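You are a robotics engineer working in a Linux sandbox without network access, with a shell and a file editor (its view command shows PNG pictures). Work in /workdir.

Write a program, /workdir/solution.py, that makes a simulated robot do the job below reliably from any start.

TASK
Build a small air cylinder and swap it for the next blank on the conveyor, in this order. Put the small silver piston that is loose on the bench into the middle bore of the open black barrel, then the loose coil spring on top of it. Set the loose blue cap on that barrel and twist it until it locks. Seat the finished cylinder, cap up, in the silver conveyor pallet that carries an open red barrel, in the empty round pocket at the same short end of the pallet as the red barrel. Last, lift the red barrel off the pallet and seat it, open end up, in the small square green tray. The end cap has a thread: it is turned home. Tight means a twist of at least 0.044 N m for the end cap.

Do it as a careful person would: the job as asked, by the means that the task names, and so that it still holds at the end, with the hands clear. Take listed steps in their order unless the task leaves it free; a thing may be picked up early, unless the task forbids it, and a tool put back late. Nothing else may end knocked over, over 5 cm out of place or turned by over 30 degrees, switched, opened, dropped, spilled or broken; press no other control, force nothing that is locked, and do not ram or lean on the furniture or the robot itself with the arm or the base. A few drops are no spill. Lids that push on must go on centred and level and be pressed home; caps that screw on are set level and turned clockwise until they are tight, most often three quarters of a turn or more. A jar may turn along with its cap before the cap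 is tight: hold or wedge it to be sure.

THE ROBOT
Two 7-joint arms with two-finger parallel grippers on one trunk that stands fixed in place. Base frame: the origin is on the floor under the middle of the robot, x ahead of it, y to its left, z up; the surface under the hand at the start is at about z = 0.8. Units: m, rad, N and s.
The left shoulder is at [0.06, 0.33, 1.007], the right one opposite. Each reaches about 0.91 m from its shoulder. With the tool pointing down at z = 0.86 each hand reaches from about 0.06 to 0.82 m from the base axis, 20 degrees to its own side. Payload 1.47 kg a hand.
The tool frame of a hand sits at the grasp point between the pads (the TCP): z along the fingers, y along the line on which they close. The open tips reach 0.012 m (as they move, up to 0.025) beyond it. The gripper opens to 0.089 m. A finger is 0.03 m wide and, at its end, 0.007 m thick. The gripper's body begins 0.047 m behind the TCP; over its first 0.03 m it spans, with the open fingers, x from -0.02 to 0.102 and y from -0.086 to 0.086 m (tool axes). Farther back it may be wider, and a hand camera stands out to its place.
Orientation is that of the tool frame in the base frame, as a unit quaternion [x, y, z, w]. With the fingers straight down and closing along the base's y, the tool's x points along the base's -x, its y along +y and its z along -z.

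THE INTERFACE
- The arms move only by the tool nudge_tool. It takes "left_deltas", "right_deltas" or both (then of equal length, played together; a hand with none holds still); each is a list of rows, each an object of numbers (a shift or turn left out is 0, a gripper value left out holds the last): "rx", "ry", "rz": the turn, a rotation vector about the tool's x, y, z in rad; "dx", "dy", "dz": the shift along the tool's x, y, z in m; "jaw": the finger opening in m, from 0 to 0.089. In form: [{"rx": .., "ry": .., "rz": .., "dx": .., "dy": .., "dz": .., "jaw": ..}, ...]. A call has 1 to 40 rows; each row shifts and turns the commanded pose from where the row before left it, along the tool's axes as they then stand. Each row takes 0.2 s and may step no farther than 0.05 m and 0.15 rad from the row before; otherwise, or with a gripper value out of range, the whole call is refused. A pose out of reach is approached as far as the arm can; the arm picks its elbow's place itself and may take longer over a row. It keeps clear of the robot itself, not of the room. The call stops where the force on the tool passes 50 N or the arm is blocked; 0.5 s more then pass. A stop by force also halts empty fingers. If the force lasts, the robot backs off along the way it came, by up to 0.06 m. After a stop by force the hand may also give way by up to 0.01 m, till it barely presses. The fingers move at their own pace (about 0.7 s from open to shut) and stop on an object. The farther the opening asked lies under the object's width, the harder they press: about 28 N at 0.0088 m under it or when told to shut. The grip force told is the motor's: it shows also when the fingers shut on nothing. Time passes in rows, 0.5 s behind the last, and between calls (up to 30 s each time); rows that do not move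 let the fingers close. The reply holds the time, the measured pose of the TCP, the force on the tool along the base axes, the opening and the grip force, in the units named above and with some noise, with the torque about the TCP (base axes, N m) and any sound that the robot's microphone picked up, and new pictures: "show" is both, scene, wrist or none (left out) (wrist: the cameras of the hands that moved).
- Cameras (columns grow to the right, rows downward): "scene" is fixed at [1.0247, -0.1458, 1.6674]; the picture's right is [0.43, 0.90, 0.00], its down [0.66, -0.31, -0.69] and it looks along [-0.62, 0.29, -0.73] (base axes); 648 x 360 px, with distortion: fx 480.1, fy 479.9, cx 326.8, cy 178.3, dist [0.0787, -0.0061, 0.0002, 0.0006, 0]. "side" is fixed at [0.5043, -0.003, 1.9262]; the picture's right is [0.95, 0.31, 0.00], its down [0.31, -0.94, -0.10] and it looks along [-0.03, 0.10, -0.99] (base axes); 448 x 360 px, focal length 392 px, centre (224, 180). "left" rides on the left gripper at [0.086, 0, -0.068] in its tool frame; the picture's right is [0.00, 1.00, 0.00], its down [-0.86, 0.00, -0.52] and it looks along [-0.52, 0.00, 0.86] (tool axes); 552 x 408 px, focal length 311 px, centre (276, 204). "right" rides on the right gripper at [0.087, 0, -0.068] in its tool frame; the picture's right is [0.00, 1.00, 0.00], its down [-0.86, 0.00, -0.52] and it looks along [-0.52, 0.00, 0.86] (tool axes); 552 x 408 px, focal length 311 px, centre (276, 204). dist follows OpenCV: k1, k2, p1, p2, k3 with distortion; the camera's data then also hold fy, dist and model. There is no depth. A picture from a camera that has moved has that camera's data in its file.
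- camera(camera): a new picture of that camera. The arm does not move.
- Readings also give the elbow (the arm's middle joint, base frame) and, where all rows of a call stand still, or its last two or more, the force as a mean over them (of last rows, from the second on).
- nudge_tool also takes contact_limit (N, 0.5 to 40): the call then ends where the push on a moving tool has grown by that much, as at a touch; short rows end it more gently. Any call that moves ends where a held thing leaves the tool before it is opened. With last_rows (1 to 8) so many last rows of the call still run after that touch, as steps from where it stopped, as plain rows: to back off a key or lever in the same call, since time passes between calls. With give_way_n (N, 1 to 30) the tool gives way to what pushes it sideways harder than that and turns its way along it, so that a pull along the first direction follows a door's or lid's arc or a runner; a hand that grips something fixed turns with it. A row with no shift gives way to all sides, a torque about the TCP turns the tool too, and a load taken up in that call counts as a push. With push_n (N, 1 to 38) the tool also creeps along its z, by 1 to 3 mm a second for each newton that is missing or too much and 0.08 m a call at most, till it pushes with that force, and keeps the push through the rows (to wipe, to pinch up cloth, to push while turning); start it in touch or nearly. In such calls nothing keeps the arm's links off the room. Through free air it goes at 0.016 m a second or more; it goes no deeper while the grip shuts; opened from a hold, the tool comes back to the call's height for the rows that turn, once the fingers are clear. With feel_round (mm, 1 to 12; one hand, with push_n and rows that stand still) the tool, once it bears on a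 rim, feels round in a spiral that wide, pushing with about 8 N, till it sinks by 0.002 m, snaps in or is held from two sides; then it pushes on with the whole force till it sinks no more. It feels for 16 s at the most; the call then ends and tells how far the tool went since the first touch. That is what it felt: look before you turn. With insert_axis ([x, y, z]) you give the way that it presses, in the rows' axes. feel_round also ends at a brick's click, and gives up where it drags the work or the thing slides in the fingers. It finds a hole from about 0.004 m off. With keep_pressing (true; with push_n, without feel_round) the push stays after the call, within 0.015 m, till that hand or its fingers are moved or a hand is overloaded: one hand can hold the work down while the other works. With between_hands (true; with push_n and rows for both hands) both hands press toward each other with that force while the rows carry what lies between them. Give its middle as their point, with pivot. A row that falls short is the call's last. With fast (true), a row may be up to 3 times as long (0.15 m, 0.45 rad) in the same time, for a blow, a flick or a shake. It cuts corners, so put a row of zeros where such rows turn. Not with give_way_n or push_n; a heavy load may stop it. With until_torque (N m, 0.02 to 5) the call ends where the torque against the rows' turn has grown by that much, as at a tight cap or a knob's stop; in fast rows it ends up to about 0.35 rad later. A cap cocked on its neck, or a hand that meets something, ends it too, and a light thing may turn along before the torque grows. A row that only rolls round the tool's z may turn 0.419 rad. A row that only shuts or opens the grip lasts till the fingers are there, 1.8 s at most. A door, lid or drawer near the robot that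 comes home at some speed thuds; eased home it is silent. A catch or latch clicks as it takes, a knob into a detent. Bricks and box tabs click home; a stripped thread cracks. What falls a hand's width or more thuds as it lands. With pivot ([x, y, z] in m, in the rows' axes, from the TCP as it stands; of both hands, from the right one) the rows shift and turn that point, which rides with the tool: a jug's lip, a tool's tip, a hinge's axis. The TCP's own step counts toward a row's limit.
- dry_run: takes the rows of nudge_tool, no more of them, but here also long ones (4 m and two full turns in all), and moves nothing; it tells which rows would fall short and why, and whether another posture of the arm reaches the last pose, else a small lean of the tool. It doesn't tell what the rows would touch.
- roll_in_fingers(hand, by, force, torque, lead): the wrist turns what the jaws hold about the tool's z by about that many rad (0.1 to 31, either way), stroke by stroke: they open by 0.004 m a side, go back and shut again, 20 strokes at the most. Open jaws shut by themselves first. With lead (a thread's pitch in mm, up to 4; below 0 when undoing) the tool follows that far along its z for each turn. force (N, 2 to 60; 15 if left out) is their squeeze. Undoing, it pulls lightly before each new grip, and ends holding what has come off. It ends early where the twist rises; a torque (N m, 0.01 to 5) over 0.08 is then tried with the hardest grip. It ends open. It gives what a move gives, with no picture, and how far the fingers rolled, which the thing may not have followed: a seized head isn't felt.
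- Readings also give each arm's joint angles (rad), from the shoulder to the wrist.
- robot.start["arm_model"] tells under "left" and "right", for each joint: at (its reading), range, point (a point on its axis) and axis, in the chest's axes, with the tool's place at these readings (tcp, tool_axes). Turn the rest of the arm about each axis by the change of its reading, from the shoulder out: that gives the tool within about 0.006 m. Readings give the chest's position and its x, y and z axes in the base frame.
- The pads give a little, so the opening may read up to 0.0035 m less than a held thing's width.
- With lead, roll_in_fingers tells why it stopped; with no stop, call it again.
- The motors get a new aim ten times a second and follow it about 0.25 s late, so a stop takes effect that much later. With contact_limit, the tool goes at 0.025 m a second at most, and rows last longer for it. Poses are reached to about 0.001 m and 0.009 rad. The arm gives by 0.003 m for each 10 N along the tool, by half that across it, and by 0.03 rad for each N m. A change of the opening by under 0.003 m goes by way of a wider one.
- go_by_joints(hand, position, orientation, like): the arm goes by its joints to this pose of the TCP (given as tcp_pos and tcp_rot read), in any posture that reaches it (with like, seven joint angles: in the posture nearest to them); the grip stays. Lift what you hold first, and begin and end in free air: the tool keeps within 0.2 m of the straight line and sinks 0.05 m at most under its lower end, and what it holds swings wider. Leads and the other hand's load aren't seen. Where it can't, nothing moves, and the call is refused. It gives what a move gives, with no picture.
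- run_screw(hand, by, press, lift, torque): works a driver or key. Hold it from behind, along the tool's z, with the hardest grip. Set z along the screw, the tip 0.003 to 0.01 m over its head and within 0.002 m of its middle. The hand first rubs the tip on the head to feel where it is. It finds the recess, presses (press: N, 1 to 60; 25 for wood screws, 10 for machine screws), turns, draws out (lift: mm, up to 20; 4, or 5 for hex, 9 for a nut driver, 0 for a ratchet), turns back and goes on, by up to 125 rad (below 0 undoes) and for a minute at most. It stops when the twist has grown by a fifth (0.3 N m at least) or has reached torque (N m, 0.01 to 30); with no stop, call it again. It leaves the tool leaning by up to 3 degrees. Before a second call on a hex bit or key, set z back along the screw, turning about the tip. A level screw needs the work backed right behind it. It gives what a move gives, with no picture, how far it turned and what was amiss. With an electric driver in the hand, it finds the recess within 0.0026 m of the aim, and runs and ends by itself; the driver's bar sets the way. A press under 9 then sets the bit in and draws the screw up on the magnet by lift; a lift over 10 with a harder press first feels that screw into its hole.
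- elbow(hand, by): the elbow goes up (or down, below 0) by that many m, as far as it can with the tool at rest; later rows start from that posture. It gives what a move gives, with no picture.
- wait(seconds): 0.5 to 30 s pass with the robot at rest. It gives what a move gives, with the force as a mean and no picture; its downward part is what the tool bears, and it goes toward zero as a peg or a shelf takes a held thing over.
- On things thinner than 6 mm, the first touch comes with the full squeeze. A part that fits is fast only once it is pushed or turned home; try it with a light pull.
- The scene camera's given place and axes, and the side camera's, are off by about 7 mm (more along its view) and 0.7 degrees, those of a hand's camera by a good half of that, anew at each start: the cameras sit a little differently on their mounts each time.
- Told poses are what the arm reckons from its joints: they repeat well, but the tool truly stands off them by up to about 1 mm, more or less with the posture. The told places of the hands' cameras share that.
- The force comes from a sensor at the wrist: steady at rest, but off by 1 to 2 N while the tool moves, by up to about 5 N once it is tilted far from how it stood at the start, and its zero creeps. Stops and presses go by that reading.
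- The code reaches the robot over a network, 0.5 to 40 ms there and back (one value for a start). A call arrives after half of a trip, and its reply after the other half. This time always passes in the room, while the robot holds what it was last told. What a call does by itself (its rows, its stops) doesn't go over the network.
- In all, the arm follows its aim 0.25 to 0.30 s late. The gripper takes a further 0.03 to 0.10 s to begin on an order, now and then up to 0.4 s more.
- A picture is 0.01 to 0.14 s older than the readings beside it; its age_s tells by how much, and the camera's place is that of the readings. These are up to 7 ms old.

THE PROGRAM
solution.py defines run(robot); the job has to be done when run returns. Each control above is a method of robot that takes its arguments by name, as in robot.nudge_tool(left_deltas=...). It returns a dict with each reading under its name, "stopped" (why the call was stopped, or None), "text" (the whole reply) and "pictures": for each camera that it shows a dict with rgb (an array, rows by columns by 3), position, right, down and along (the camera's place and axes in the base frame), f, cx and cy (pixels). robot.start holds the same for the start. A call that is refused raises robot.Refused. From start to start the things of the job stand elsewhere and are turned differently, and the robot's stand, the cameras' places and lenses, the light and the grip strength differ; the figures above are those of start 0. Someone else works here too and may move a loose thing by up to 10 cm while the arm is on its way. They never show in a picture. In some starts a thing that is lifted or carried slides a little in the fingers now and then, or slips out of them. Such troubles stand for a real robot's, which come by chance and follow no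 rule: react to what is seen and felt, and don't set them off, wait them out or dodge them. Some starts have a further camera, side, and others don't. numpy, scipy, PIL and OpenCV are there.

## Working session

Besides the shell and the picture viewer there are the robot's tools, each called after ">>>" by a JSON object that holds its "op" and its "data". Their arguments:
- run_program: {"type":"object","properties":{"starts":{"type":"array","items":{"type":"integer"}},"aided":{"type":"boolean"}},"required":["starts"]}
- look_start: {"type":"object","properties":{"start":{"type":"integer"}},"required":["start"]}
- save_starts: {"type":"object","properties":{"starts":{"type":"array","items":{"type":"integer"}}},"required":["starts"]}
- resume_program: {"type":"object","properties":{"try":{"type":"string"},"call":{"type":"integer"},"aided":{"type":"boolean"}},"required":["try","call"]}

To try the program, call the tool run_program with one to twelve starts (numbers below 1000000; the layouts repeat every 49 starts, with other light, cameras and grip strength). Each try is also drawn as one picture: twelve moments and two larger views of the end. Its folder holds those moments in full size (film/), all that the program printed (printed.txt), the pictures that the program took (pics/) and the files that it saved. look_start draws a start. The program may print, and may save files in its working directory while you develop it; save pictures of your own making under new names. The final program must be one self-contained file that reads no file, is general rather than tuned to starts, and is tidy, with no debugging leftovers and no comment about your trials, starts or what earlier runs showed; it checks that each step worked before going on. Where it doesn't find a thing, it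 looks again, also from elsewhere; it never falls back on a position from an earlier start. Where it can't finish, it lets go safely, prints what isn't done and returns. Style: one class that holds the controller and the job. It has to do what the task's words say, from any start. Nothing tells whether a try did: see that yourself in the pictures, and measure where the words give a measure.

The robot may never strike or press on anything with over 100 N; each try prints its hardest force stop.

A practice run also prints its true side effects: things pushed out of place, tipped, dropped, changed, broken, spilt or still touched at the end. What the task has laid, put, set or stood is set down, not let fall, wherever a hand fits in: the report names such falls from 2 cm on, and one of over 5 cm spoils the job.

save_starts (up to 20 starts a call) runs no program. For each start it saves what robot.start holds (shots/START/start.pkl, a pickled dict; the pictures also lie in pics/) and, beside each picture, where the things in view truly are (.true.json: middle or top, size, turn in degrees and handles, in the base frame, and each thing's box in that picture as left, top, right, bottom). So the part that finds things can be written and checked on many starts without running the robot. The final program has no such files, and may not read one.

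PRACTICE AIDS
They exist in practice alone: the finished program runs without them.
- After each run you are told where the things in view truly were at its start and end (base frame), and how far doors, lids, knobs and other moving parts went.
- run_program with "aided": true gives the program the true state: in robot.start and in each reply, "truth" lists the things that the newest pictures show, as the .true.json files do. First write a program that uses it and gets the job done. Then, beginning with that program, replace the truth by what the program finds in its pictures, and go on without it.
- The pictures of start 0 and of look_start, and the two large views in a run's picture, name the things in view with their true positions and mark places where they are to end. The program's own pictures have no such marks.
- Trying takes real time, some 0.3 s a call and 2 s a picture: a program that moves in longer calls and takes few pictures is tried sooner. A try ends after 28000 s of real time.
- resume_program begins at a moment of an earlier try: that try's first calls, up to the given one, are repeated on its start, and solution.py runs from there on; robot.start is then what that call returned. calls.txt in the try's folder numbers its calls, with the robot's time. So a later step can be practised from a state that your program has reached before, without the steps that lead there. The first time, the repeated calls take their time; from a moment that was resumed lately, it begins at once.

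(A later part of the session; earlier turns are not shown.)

```bash
cd /workdir; ls; ls dev runs; cat dev/base.py; cat dev/vis.py
```

```text
dev
pics
runs
shots
solution.py
start0
dev:
base.py
cal.py
cal2.py
e1.py
e2.py
e3.py
e4.py
e5.py
e6.py
e7.py
e8.py
logsheet.py
sheet.py
t.py
tab.py
vis.py
zoom.py

runs:
004_start0
005_start0
005_start12
006_start0
007_start0
008_start0
009_start0
010_start0
010_start2
010_start3
011_start0
011_start2
011_start3
import numpy as np, cv2, pickle
from scipy.spatial.transform import Rotation as Rot

def down(heading, tilt=0.0):
    return (Rot.from_euler('z', heading) * Rot.from_euler('y', tilt)).as_matrix() @ np.diag([-1., 1., -1.])
def tip(w):
    y=0.0355-(0.0889-w)/2
    return 0.012+np.sqrt(0.055**2-y*y)-0.042
class Base:
    def __init__(s, robot):
        s.robot = robot; s.r = robot.start; s.log = []; s.out=open('say.txt','w')
        s.truth = {}
        s.note(robot.start); s.cmd={h:s.pose(h) for h in ('left','right')}
    def say(s,*a):
        print(*a,file=s.out,flush=True)
    def st(s,h,tag):
        r=s.r; s.say(tag, r['time_s'], r[h+'_tcp_pos'], r[h+'_tcp_rot'], 'F',r[h+'_ft_force'], 'M',r[h+'_moment'], r[h+'_opening'], r[h+'_grasp_force'], (r['stopped'] or '')[:70], [l for l in r['text'].split('\n') if not l.startswith(('left','right','time','chest','stopped'))] or '')
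    def note(s, r):
        if 'left_tcp_pos' in r or 'right_tcp_pos' in r:
            s.r = {**s.r, **r}
        for t in r.get('truth', []) or []:
            s.truth[(t['name'], 'top' in t)] = t
        return r
    def pose(s, h):
        return np.array(s.r[h+'_tcp_pos']), Rot.from_quat(s.r[h+'_tcp_rot']).as_matrix()
    def rows(s, p0, R0, p1, R1, step=0.04, turn=0.14, jaw=None):
        rv = Rot.from_matrix(R0.T @ R1).as_rotvec()
        n = max(1, int(np.ceil(max(np.linalg.norm(p1-p0)/step, np.linalg.norm(rv)/turn))))
        out = []
        for i in range(n):
            R = R0 @ Rot.from_rotvec(rv*i/n).as_matrix()
            d = R.T @ (p1-p0)/n
            row = dict(zip(('dx','dy','dz','rx','ry','rz'), map(float, (*d, *(rv/n)))))
            if jaw is not None: row['jaw'] = jaw
            out.append(row)
        return out
    def nudge(s, h, rows, **kw):
        return s.note(s.robot.nudge_tool(**{h+'_deltas': rows}, **kw))
    def move(s, h, p, R=None, step=0.04, turn=0.14, jaw=None, hold=0, tag='move', **kw):
        p0, R0 = s.cmd[h]
        R = R0 if R is None else R
        p=np.array(p,float)
        rows = s.rows(p0, R0, p, R, step, turn, jaw=jaw) + [{'dx': 0.0}]*hold
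        s.cmd[h]=(p,R)
        for i in range(0, len(rows), 40):
            r = s.nudge(h, rows[i:i+40], **kw)
            if r['stopped'] or 'push_n' in kw:
                s.cmd[h]=s.pose(h); break
        if tag: s.st(h,tag)
        return r
    def settle(s,h,p,tol=0.00025,n=6):
        p=np.array(p,float)
        s.move(h,p,hold=2,step=0.01,tag=None)
        for i in range(n):
            e=p-s.pose(h)[0]
            if np.hypot(*e[:2])<tol: break
            s.move(h,s.cmd[h][0]+0.7*e,hold=2,tag=None)
        s.say('settle',i,np.round((s.pose(h)[0]-p)*1000,1))
    def jaw(s,h,w):
        s.nudge(h,[{'jaw':float(w)}]+[{'dx':0.0}]*3); s.st(h,f'jaw {w}')
    def look(s, h, tag=''):
        r = s.note(s.robot.camera(camera=h))
        pic = r['pictures'][h]
        s.log.append(dict(tag=tag, hand=h, pic=pic, r={k: v for k, v in s.r.items() if k not in ('pictures','arm_model')}, truth=dict(s.truth)))
        return pic
    def T(s, name, top=False):
        t = s.truth[(name, top)]
        return np.array(t.get('centre', t.get('top')))
    def tell(s,*names):
        for n in names:
            t=s.truth[(n,False)]; s.say('   TRUE',n,t['centre'],t['yaw'],t['tilt'])
    def save(s, name='log.pkl'):
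        pickle.dump(s.log, open(name, 'wb'))
import numpy as np, cv2
from scipy.spatial.transform import Rotation as Rot
from scipy.optimize import least_squares
np.set_printoptions(precision=4,suppress=True,linewidth=200)

class View:
    def __init__(s, pic, fix=np.zeros(6)):
        s.rgb = pic['rgb']; s.f = pic['f']; s.c = np.array([pic['cx']-0.5, pic['cy']-0.5])
        s.o0 = np.array(pic['position'], float)
        s.C0 = Rot.from_matrix(np.array([pic['right'], pic['down'], pic['along']]).T).as_matrix()
        s.set(fix)
    def set(s, fix):
        s.o = s.o0 + s.C0 @ fix[:3]; s.C = s.C0 @ Rot.from_rotvec(fix[3:6]).as_matrix(); return s
    def project(s, P):
        q = (np.asarray(P) - s.o) @ s.C
        return s.c + s.f * q[..., :2] / q[..., 2:]
    def on_plane(s, uv, z):
        uv = np.asarray(uv, float)
        d = np.concatenate([(uv - s.c)/s.f, np.ones(uv.shape[:-1]+(1,))], -1) @ s.C.T
        return s.o + d * ((z - s.o[2]) / d[..., 2:])

def outline(o, r, z0, z1, n=72):
    """o: camera relative to the base centre. returns points and outward neighbours"""
    a = np.linspace(0, 2*np.pi, n, endpoint=False)
    m = np.stack([np.cos(a), np.sin(a), 0*a], 1); t = np.stack([-np.sin(a), np.cos(a), 0*a], 1)
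    facing = m @ o > r
    P = r*m; P[:, 2] = np.where(facing, z0, z1)
    d = np.hypot(*o[:2])
    if d > r*1.2 and z1-z0 > 0.006:
        for sg in (1, -1):
            b = np.arctan2(o[1], o[0]) + sg*np.arccos(r/d)
            zs = np.linspace(z0, z1, 8)[1:-1]
            mm = np.tile([np.cos(b), np.sin(b), 0], (len(zs), 1))
            P = np.vstack([P, r*mm + zs[:, None]*[0, 0, 1]]); m = np.vstack([m, mm]); t = np.vstack([t, 0*mm+[0, 0, 1]])
    return P, t, m

def normals(v, P, t, m):
    uv = v.project(P); d = v.project(P + 1e-4*t) - uv
    n = np.stack([d[:, 1], -d[:, 0]], 1); n /= np.linalg.norm(n, axis=1)[:, None] + 1e-12
    n *= np.sign(((v.project(P + 1e-4*m) - uv)*n).sum(1))[:, None]
    return uv, n

def edges(img, uv, n, reach):
    s = np.arange(-reach-1, reach+1.01, 0.25)
    q = (uv[:, None] + s[None, :, None]*n[:, None]).astype(np.float32)
    prof = cv2.remap(img, q[..., 0], q[..., 1], cv2.INTER_CUBIC, borderMode=cv2.BORDER_REPLICATE)
    g = prof[:, 8:] - prof[:, :-8]; s = s[4:-4]
    k = np.clip(g.argmax(1), 1, len(s)-2); i = np.arange(len(k))
    a, b, c = g[i, k-1], g[i, k], g[i, k+1]
    off = s[k] + 0.25*np.clip(0.5*(a-c)/np.minimum(a-2*b+c, -1e-6), -1, 1)
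    return uv + off[:, None]*n, b
```

```bash
cd /workdir; cat dev/cal2.py; cat dev/e8.py; cat dev/tab.py; cat dev/sheet.py dev/logsheet.py dev/zoom.py
```

```text
import sys,pickle; sys.path.insert(0,'dev')
from vis import *
def meas(v,c,reach,r,h0,h):
    img=v.rgb.astype(np.float32).mean(2)
    P,t,m=outline(v.o-c,0.02,0,0.025)
    uv,n=normals(v,P+c,t,m); q,g=edges(img,uv,n,reach)
    ok=g>0.3*np.median(g)
    return P[ok],q[ok],n[ok]
for f in sys.argv[1:]:
    L=pickle.load(open(f,'rb'))
    c=np.array(L[0]['truth'][('narrow-bore barrel',False)]['centre']);c[2]=0.8
    V=[View(L[i]['pic']) for i in range(15)]
    x=np.r_[c,np.zeros(6),0,0,0,0,0]
    for rc in (14,6,3,3):
        M=[meas(v.set(x[3:9]),x[:3],rc,0,0,0) for v in V]
        def res(x,split=False):
            r=[]
            for v,(P,q,n) in zip(V,M):
                v.f=311.2*(1+x[13])
                Q=P.copy(); w=P[:,2:]/0.025
                Q[:,:2]*=1+(x[10]*(1-w)+x[11]*w)/0.02; Q[:,2]*=1+x[12]/0.025
                r.append(((q-v.set(x[3:9]).project(Q+x[:3]))*n).sum(1)-x[9])
            return r if split else np.concatenate(r)
        o=least_squares(res,x,loss='soft_l1',f_scale=0.5,x_scale=[.001]*9+[1]+[.001]*4); x=o.x
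    print((x[:3]-c)*1000,x[3:9]*1000,x[9],x[10:]*1000,np.std(o.fun))
    for i,(r,(P,q,n)) in enumerate(zip(res(x,True),M)):
        A=np.c_[n,np.ones(len(n))]; s=np.linalg.lstsq(A,r,rcond=None)[0]
        print(i,s.round(2),np.std(r-A@s).round(3), end=' | ' if i%3<2 else '\n')
def run(robot):
    b = Base(robot); h='right'; Z=np.array([0,0,1.])
    def rel():
        c,k=b.truth[('end cap',False)],b.truth[('narrow-bore barrel',False)]
        b.say('     rel',(c['yaw']-k['yaw'])%120-120,'cap',c['centre'],c['tilt'],'bar',k['centre'],k['yaw'])
        return c['yaw']-k['yaw']
    try:
        B=b.T('narrow-bore barrel'); 
        want,F,mode={367:(-66,20,'top'),416:(-80,20,'top'),425:(-72,20,'rim')}[int(round(B[0]*1000))]
        c=b.T('end cap'); c[2]=0.8
        for i in range(2):
            b.move(h,c+0.1*Z,down(-0.5),jaw=0.05); b.look(h); c=b.T('end cap'); c[2]=0.8
        b.settle(h,c+(0.0045+tip(0.04))*Z,n=1)
        b.jaw(h,0.028)
        b.move(h,b.cmd[h][0]+0.06*Z,hold=2)
        for i in range(2):
            B=b.T('narrow-bore barrel'); B[2]=0.8
            b.move(h,B+(0.06+tip(0.04))*Z,hold=2); b.look(h)
        d=(want-rel()+60)%120-60
        b.move(h,B+(0.034+tip(0.04))*Z,down(-0.5+np.radians(d)),hold=2)
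        b.settle(h,B+(0.034+tip(0.04))*Z,n=2)
        b.move(h,b.cmd[h][0]-0.012*Z,step=0.001,contact_limit=3,tag='on'); b.look(h,'on'); rel()
        b.jaw(h,0.05); p=b.pose(h)[0]
        b.move(h,p+0.01*Z); b.look(h,'on'); rel()
        b.jaw(h,0.022)
        b.move(h,b.cmd[h][0]-0.012*Z,step=0.001,contact_limit=2,tag='touch top'); p=b.pose(h)[0]
        if mode=='rim':
            b.move(h,p+0.003*Z); b.jaw(h,0.048); b.move(h,p-0.0033*Z); b.jaw(h,0.028); p=b.pose(h)[0]
        for tq,n in ((0.02,8),(0.03,8),(0.04,8),(0.04,8),(0.05,8),(0.06,8),(0.08,8),(0.1,8),(0.13,8),(0.03,-8),(0.05,-8),(0.07,-8),(0.03,-8),(0.1,-8),(0.03,-8)):
            b.move(h,p,tag=None)
            b.nudge(h,[{'dz':0.0}]*6+[{'rz':0.035*np.sign(n)}]*abs(n),push_n=F,until_torque=tq); b.st(h,f'turn {tq} {n}')
            b.cmd[h]=b.pose(h)
            b.look(h,'turn'); rel()
        b.jaw(h,0.05); b.cmd[h]=b.pose(h); b.move(h,b.cmd[h][0]+0.06*Z); b.look(h,'after'); rel()
    finally:
        b.save()
import json,glob,pickle,numpy as np
names=set()
for s in range(49):
    d=pickle.load(open(f'shots/{s}/start.pkl','rb'))
    T={}
    for f in glob.glob(f'shots/{s}/pics/*.true.json'):
        for t in json.load(open(f))['things']:
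            T[(t['name'],'top' in t)]=t
    def g(n,top=False,k=3):
        t=T.get((n,top))
        if t is None: return '      -      '
        return ','.join('%6.3f'%v for v in t.get('centre',t.get('top'))[:k])
    known=['small piston','barrel black','coil spring','narrow-bore barrel','pallet 07 front left pocket','wide-bore barrel','green sample tray','end cap','relay module']
    print(s,len(d['pictures']),'pis',g('small piston',k=2),'spr',g('coil spring',k=2),'cap',g('end cap',k=2),'bar',g('narrow-bore barrel'),'tray',g('green sample tray',True,2),'red',g('wide-bore barrel'),'pk',g('pallet 07 front left pocket',True,2),'rel',g('relay module',k=2), [t.get('tilt') for t in T.values() if t.get('tilt')])
    for k,t in T.items():
        if k[0] not in known: print('      ',t)
import pickle,sys,numpy as np,cv2
cam=sys.argv[1]; ss=[int(x) for x in sys.argv[3:]]
ims=[]
for s in ss:
    d=pickle.load(open(f'shots/{s}/start.pkl','rb'))
    im=d['pictures'][cam]['rgb'][:,:,::-1].copy()
    cv2.putText(im,str(s),(5,20),0,0.7,(0,255,255),2); ims.append(im)
n=3
while len(ims)%n: ims.append(ims[0]*0)
cv2.imwrite(sys.argv[2],np.vstack([np.hstack(ims[i:i+n]) for i in range(0,len(ims),n)]))
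import pickle,sys,numpy as np,cv2
L=pickle.load(open(sys.argv[1],'rb'))
idx=[int(x) for x in sys.argv[2:]] or range(len(L))
ims=[]
for i in idx:
    im=L[i]['pic']['rgb'][:,:,::-1].copy()
    cv2.putText(im,f"{i} {L[i]['tag']}",(5,20),0,0.6,(0,255,255),2); ims.append(im)
n=3
while len(ims)%n: ims.append(ims[0]*0)
cv2.imwrite('pics/a.png',np.vstack([np.hstack(ims[i:i+n]) for i in range(0,len(ims),n)]))
import pickle,sys,numpy as np,cv2
L=pickle.load(open(sys.argv[1],'rb'))
ims=[]
for a in sys.argv[2:]:
    i,u,v,w,g=(a.split(',')+['1'])[:5]
    i,u,v,w=int(i),int(u),int(v),int(w)
    im=np.pad(L[i]['pic']['rgb'][:,:,::-1],((w,w),(w,w),(0,0)))[v:v+2*w,u:u+2*w]
    im=((im/255.)**float(g)*255).astype(np.uint8)
    im=cv2.resize(im,(400,400),interpolation=cv2.INTER_CUBIC)
    cv2.putText(im,f"{i}",(5,20),0,0.6,(0,255,255),2); ims.append(im)
n=4 if len(ims)>3 else len(ims)
while len(ims)%n: ims.append(ims[0]*0)
cv2.imwrite('pics/z.png',np.vstack([np.hstack(ims[i:i+n]) for i in range(0,len(ims),n)]))
```

```bash
cd /workdir; python dev/sheet.py right pics/s.png 0 1 2 3 4 5 6 7 8; python dev/sheet.py left pics/s2.png 0 1 2 3 4 5 6 7 16; python dev/logsheet.py runs/004_start0/log.pkl 0 1 2 3 4 5 6 7 8 9 10 11; python dev/tab.py | cut -c1-200
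```

```text
0 4 pis  0.444,-0.192 spr  0.277,-0.046 cap  0.319,-0.200 bar  0.367,-0.074, 0.812 tray  0.518,-0.033 red  0.711, 0.208, 0.977 pk  0.711, 0.274 rel  0.489,-0.125 []
1 4 pis  0.299,-0.091 spr  0.398,-0.296 cap       -       bar  0.435,-0.058, 0.812 tray  0.573, 0.002 red  0.711, 0.158, 0.977 pk  0.711, 0.224 rel       -       []
2 4 pis  0.439, 0.017 spr  0.336,-0.036 cap  0.389,-0.200 bar  0.416,-0.062, 0.812 tray  0.553,-0.208 red  0.711, 0.208, 0.977 pk  0.711, 0.274 rel       -       []
3 4 pis  0.535,-0.057 spr  0.373, 0.028 cap  0.480,-0.111 bar  0.425, 0.002, 0.812 tray  0.631,-0.143 red  0.761, 0.208, 0.977 pk  0.761, 0.274 rel       -       []
4 4 pis  0.259,-0.201 spr  0.319,-0.310 cap  0.347,-0.200 bar  0.498,-0.182, 0.812 tray  0.571,-0.031 red  0.711, 0.208, 0.977 pk  0.711, 0.274 rel  0.517,-0.125 []
5 4 pis  0.338,-0.231 spr  0.449,-0.092 cap  0.397,-0.250 bar  0.489,-0.155, 0.812 tray  0.545,-0.073 red  0.711, 0.158, 0.977 pk  0.711, 0.224 rel  0.567,-0.175 []
6 4 pis  0.459, 0.087 spr  0.447, 0.144 cap  0.518, 0.235 bar  0.358, 0.276, 0.812 tray  0.401, 0.479 red  0.391, 0.685, 0.977 pk  0.344, 0.732 rel       -       []
       {'name': 'left data plug front screw', 'centre': [0.515, 0.531, 0.864], 'handles': [[0.515, 0.531, 0.866]], 'moves': 'turns', 'axis': [0.0, 0.0, 1.0], 'pivot': [0.515, 0.531, 0.83], 'now': 0.0,
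7 4 pis  0.422,-0.106 spr  0.317,-0.267 cap       -       bar  0.493,-0.200, 0.812 tray  0.591,-0.071 red  0.761, 0.158, 0.977 pk  0.761, 0.224 rel       -       []
8 4 pis  0.306,-0.026 spr  0.369,-0.075 cap       -       bar  0.454,-0.137, 0.812 tray  0.544,-0.070 red  0.711, 0.208, 0.977 pk  0.711, 0.274 rel       -       []
9 4 pis  0.319,-0.275 spr  0.468,-0.252 cap  0.469,-0.200 bar  0.320, 0.017, 0.812 tray  0.566,-0.061 red  0.711, 0.208, 0.977 pk  0.711, 0.274 rel       -       []
10 4 pis  0.510,-0.211 spr  0.453,-0.222 cap  0.430,-0.075 bar  0.442, 0.062, 0.812 tray  0.527, 0.050 red  0.711, 0.258, 0.977 pk  0.711, 0.324 rel  0.600, 0.000 []
11 4 pis  0.423,-0.032 spr  0.427,-0.348 cap  0.465,-0.250 bar  0.343,-0.153, 0.812 tray  0.535,-0.093 red  0.711, 0.158, 0.977 pk  0.711, 0.224 rel       -       []
12 4 pis  0.449,-0.100 spr  0.435,-0.248 cap       -       bar  0.319,-0.016, 0.812 tray  0.583, 0.039 red  0.711, 0.208, 0.977 pk  0.711, 0.274 rel       -       []
13 4 pis  0.462,-0.031 spr  0.320, 0.003 cap  0.428,-0.200 bar  0.483,-0.130, 0.812 tray  0.567,-0.234 red  0.761, 0.208, 0.977 pk  0.761, 0.274 rel       -       []
14 4 pis  0.400,-0.290 spr  0.331,-0.286 cap  0.333,-0.200 bar  0.399,-0.141, 0.812 tray  0.544, 0.043 red  0.711, 0.208, 0.977 pk  0.711, 0.274 rel  0.503,-0.125 []
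15 4 pis  0.489,-0.208 spr  0.456,-0.017 cap  0.430,-0.164 bar  0.362,-0.083, 0.812 tray  0.518, 0.047 red  0.711, 0.208, 0.977 pk  0.711, 0.274 rel       -       []
16 4 pis  0.312, 0.255 spr  0.396, 0.293 cap       -       bar  0.336, 0.320, 0.812 tray  0.392, 0.434 red  0.391, 0.685, 0.977 pk  0.344, 0.732 rel  0.493, 0.427 []
       {'name': 'workpiece pallet', 'centre': [0.407, 0.748, 0.951], 'size': [0.122, 0.178, 0.042], 'yaw': -45.0, 'tilt': 0, 'foot_top_z': [0.93, 0.972], 'box': [442, 112, 552, 272]}
       {'name': 'left data plug front screw', 'centre': [0.515, 0.531, 0.864], 'handles': [[0.515, 0.531, 0.866]], 'moves': 'turns', 'axis': [0.0, 0.0, 1.0], 'pivot': [0.515, 0.531, 0.83], 'now': 0.0,
       {'name': 'left data plug', 'centre': [0.532, 0.548, 0.856], 'size': [0.016, 0.046, 0.053], 'yaw': -45.0, 'tilt': 0, 'foot_top_z': [0.83, 0.883], 'box': [314, 217, 340, 250]}
       {'name': 'left data plug back screw', 'centre': [0.549, 0.565, 0.864], 'handles': [[0.549, 0.565, 0.866]], 'moves': 'turns', 'axis': [0.0, 0.0, 1.0], 'pivot': [0.549, 0.565, 0.83], 'now': 0.0, 
17 4 pis  0.258,-0.130 spr  0.486,-0.313 cap       -       bar  0.310, 0.006, 0.812 tray  0.506,-0.187 red  0.711, 0.208, 0.977 pk  0.711, 0.274 rel       -       []
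18 4 pis  0.419,-0.297 spr  0.453,-0.288 cap       -       bar  0.503,-0.110, 0.812 tray  0.572,-0.006 red  0.761, 0.158, 0.977 pk  0.761, 0.224 rel       -       []
19 4 pis  0.322,-0.082 spr  0.342,-0.246 cap       -       bar  0.415,-0.123, 0.812 tray  0.581,-0.012 red  0.711, 0.158, 0.977 pk  0.711, 0.224 rel       -       []
20 4 pis  0.460,-0.353 spr  0.415,-0.414 cap       -       bar  0.465,-0.181, 0.812 tray  0.556,-0.032 red  0.711, 0.158, 0.977 pk  0.711, 0.224 rel       -       []
21 4 pis  0.449, 0.196 spr  0.271, 0.206 cap  0.408, 0.125 bar  0.414, 0.272, 0.812 tray  0.463, 0.407 red  0.391, 0.685, 0.977 pk  0.344, 0.732 rel  0.475, 0.299 []
22 4 pis  0.283, 0.029 spr  0.373,-0.301 cap  0.461,-0.200 bar  0.394,-0.088, 0.812 tray  0.515,-0.088 red  0.711, 0.208, 0.977 pk  0.711, 0.274 rel       -       []
23 4 pis  0.388,-0.245 spr  0.343,-0.056 cap  0.430,-0.110 bar  0.272, 0.023, 0.812 tray  0.528,-0.121 red  0.711, 0.208, 0.977 pk  0.711, 0.274 rel       -       []
24 4 pis  0.402,-0.303 spr  0.420,-0.140 cap  0.324,-0.200 bar  0.376,-0.069, 0.812 tray  0.579,-0.148 red  0.711, 0.208, 0.977 pk  0.711, 0.274 rel  0.494,-0.125 []
25 4 pis  0.506, 0.024 spr  0.310, 0.127 cap  0.431, 0.148 bar  0.308, 0.293, 0.812 tray  0.424, 0.426 red  0.391, 0.685, 0.977 pk  0.344, 0.732 rel       -       []
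26 4 pis  0.406, 0.011 spr  0.478,-0.309 cap  0.315,-0.150 bar  0.372,-0.047, 0.812 tray  0.570, 0.075 red  0.711, 0.258, 0.977 pk  0.711, 0.324 rel  0.485,-0.075 []
27 4 pis  0.369,-0.198 spr  0.440,-0.206 cap       -       bar  0.360,-0.065, 0.812 tray  0.553,-0.201 red  0.711, 0.208, 0.977 pk  0.711, 0.274 rel  0.483,-0.125 []
28 4 pis  0.489,-0.084 spr  0.491,-0.274 cap  0.378,-0.250 bar  0.410,-0.084, 0.812 tray  0.574,-0.029 red  0.711, 0.158, 0.977 pk  0.711, 0.224 rel  0.548,-0.175 []
29 4 pis  0.461,-0.291 spr  0.263,-0.127 cap       -       bar  0.302,-0.032, 0.812 tray  0.514, 0.049 red  0.711, 0.208, 0.977 pk  0.711, 0.274 rel       -       []
30 4 pis  0.350,-0.373 spr  0.433,-0.188 cap       -       bar  0.423,-0.066, 0.812 tray  0.510,-0.053 red  0.711, 0.208, 0.977 pk  0.711, 0.274 rel       -       []
31 4 pis  0.341,-0.122 spr  0.488,-0.158 cap       -       bar  0.377, 0.036, 0.812 tray  0.629, 0.047 red  0.761, 0.258, 0.977 pk  0.761, 0.324 rel       -       []
32 4 pis  0.297,-0.047 spr  0.382,-0.086 cap       -       bar  0.450,-0.116, 0.812 tray  0.566, 0.022 red  0.711, 0.208, 0.977 pk  0.711, 0.274 rel       -       []
33 4 pis  0.384,-0.342 spr  0.414,-0.286 cap       -       bar  0.325, 0.009, 0.812 tray  0.569,-0.174 red  0.711, 0.208, 0.977 pk  0.711, 0.274 rel       -       []
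34 4 pis  0.312,-0.125 spr  0.340, 0.011 cap       -       bar  0.282,-0.002, 0.812 tray  0.532, 0.010 red  0.711, 0.208, 0.977 pk  0.711, 0.274 rel       -       []
35 4 pis  0.311, 0.130 spr  0.561,-0.015 cap  0.428, 0.075 bar  0.317, 0.273, 0.812 tray  0.412, 0.425 red  0.391, 0.615, 0.977 pk  0.344, 0.662 rel  0.496, 0.248 []
       {'name': 'workpiece pallet', 'centre': [0.407, 0.677, 0.951], 'size': [0.122, 0.178, 0.042], 'yaw': -45.0, 'tilt': 0, 'foot_top_z': [0.93, 0.972], 'box': [414, 82, 552, 237]}
       {'name': 'left data plug', 'centre': [0.532, 0.478, 0.856], 'size': [0.016, 0.046, 0.053], 'yaw': -45.0, 'tilt': 0, 'foot_top_z': [0.83, 0.883], 'box': [300, 194, 326, 224]}
36 4 pis  0.265,-0.319 spr  0.281,-0.409 cap       -       bar  0.371,-0.145, 0.812 tray  0.592,-0.183 red  0.711, 0.158, 0.977 pk  0.711, 0.224 rel       -       []
37 4 pis  0.318,-0.296 spr  0.416, 0.068 cap       -       bar  0.365, 0.062, 0.812 tray  0.584,-0.177 red  0.761, 0.258, 0.977 pk  0.761, 0.324 rel       -       []
38 4 pis  0.334,-0.308 spr  0.471,-0.346 cap  0.430,-0.212 bar  0.478,-0.125, 0.812 tray  0.549, 0.003 red  0.711, 0.158, 0.977 pk  0.711, 0.224 rel  0.600,-0.137 []
       {'name': 'left data plug front screw', 'centre': [0.69, -0.039, 0.864], 'handles': [[0.69, -0.039, 0.866]], 'moves': 'turns', 'axis': [0.0, 0.0, 1.0], 'pivot': [0.69, -0.039, 0.83], 'now': 0.0,
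       {'name': 'workpiece pallet', 'centre': [0.767, 0.191, 0.951], 'size': [0.122, 0.178, 0.042], 'yaw': -90.0, 'tilt': 0, 'foot_top_z': [0.93, 0.972], 'box': [317, 295, 404, 392]}
       {'name': 'left data plug', 'centre': [0.714, -0.039, 0.856], 'size': [0.016, 0.046, 0.053], 'yaw': -90.0, 'tilt': 0, 'foot_top_z': [0.83, 0.883], 'box': [201, 248, 217, 284]}
39 4 pis  0.502,-0.216 spr  0.371,-0.270 cap       -       bar  0.523,-0.045, 0.812 tray  0.592,-0.165 red  0.761, 0.208, 0.977 pk  0.761, 0.274 rel       -       []
40 4 pis  0.403,-0.068 spr  0.347,-0.241 cap       -       bar  0.497,-0.026, 0.812 tray  0.528, 0.056 red  0.711, 0.208, 0.977 pk  0.711, 0.274 rel       -       []
41 4 pis  0.441,-0.241 spr  0.507,-0.289 cap       -       bar  0.332,-0.010, 0.812 tray  0.515,-0.191 red  0.711, 0.258, 0.977 pk  0.711, 0.324 rel       -       []
42 4 pis  0.287,-0.196 spr  0.441, 0.038 cap  0.430,-0.089 bar  0.320, 0.008, 0.812 tray  0.517, 0.100 red  0.711, 0.258, 0.977 pk  0.711, 0.324 rel  0.600,-0.014 []
43 4 pis  0.453,-0.223 spr  0.345,-0.299 cap  0.430,-0.161 bar  0.381,-0.099, 0.812 tray  0.533, 0.046 red  0.711, 0.208, 0.977 pk  0.711, 0.274 rel       -       []
44 4 pis  0.464,-0.138 spr  0.402,-0.196 cap  0.397,-0.250 bar  0.368,-0.040, 0.812 tray  0.570,-0.012 red  0.761, 0.158, 0.977 pk  0.761, 0.224 rel  0.567,-0.175 []
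45 4 pis  0.504, 0.135 spr  0.482,-0.008 cap  0.395, 0.042 bar  0.317, 0.248, 0.812 tray  0.559, 0.193 red  0.391, 0.615, 0.977 pk  0.344, 0.662 rel  0.462, 0.215 []
       {'name': 'workpiece pallet', 'centre': [0.407, 0.677, 0.951], 'size': [0.122, 0.178, 0.042], 'yaw': -45.0, 'tilt': 0, 'foot_top_z': [0.93, 0.972], 'box': [392, 123, 552, 277]}
       {'name': 'left data plug front screw', 'centre': [0.515, 0.461, 0.864], 'handles': [[0.515, 0.461, 0.866]], 'moves': 'turns', 'axis': [0.0, 0.0, 1.0], 'pivot': [0.515, 0.461, 0.83], 'now': 0.0,
       {'name': 'left data plug', 'centre': [0.532, 0.478, 0.856], 'size': [0.016, 0.046, 0.053], 'yaw': -45.0, 'tilt': 0, 'foot_top_z': [0.83, 0.883], 'box': [280, 221, 306, 254]}
46 4 pis  0.314,-0.251 spr  0.431,-0.035 cap       -       bar  0.325,-0.027, 0.812 tray  0.513,-0.003 red  0.711, 0.208, 0.977 pk  0.711, 0.274 rel       -       []
47 4 pis  0.414,-0.318 spr  0.390,-0.206 cap       -       bar  0.364,-0.116, 0.812 tray  0.552, 0.037 red  0.711, 0.208, 0.977 pk  0.711, 0.274 rel  0.469,-0.125 []
48 4 pis  0.272,-0.002 spr  0.447, 0.066 cap  0.473,-0.150 bar  0.333, 0.023, 0.812 tray  0.545, 0.088 red  0.711, 0.258, 0.977 pk  0.711, 0.324 rel       -       []
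```

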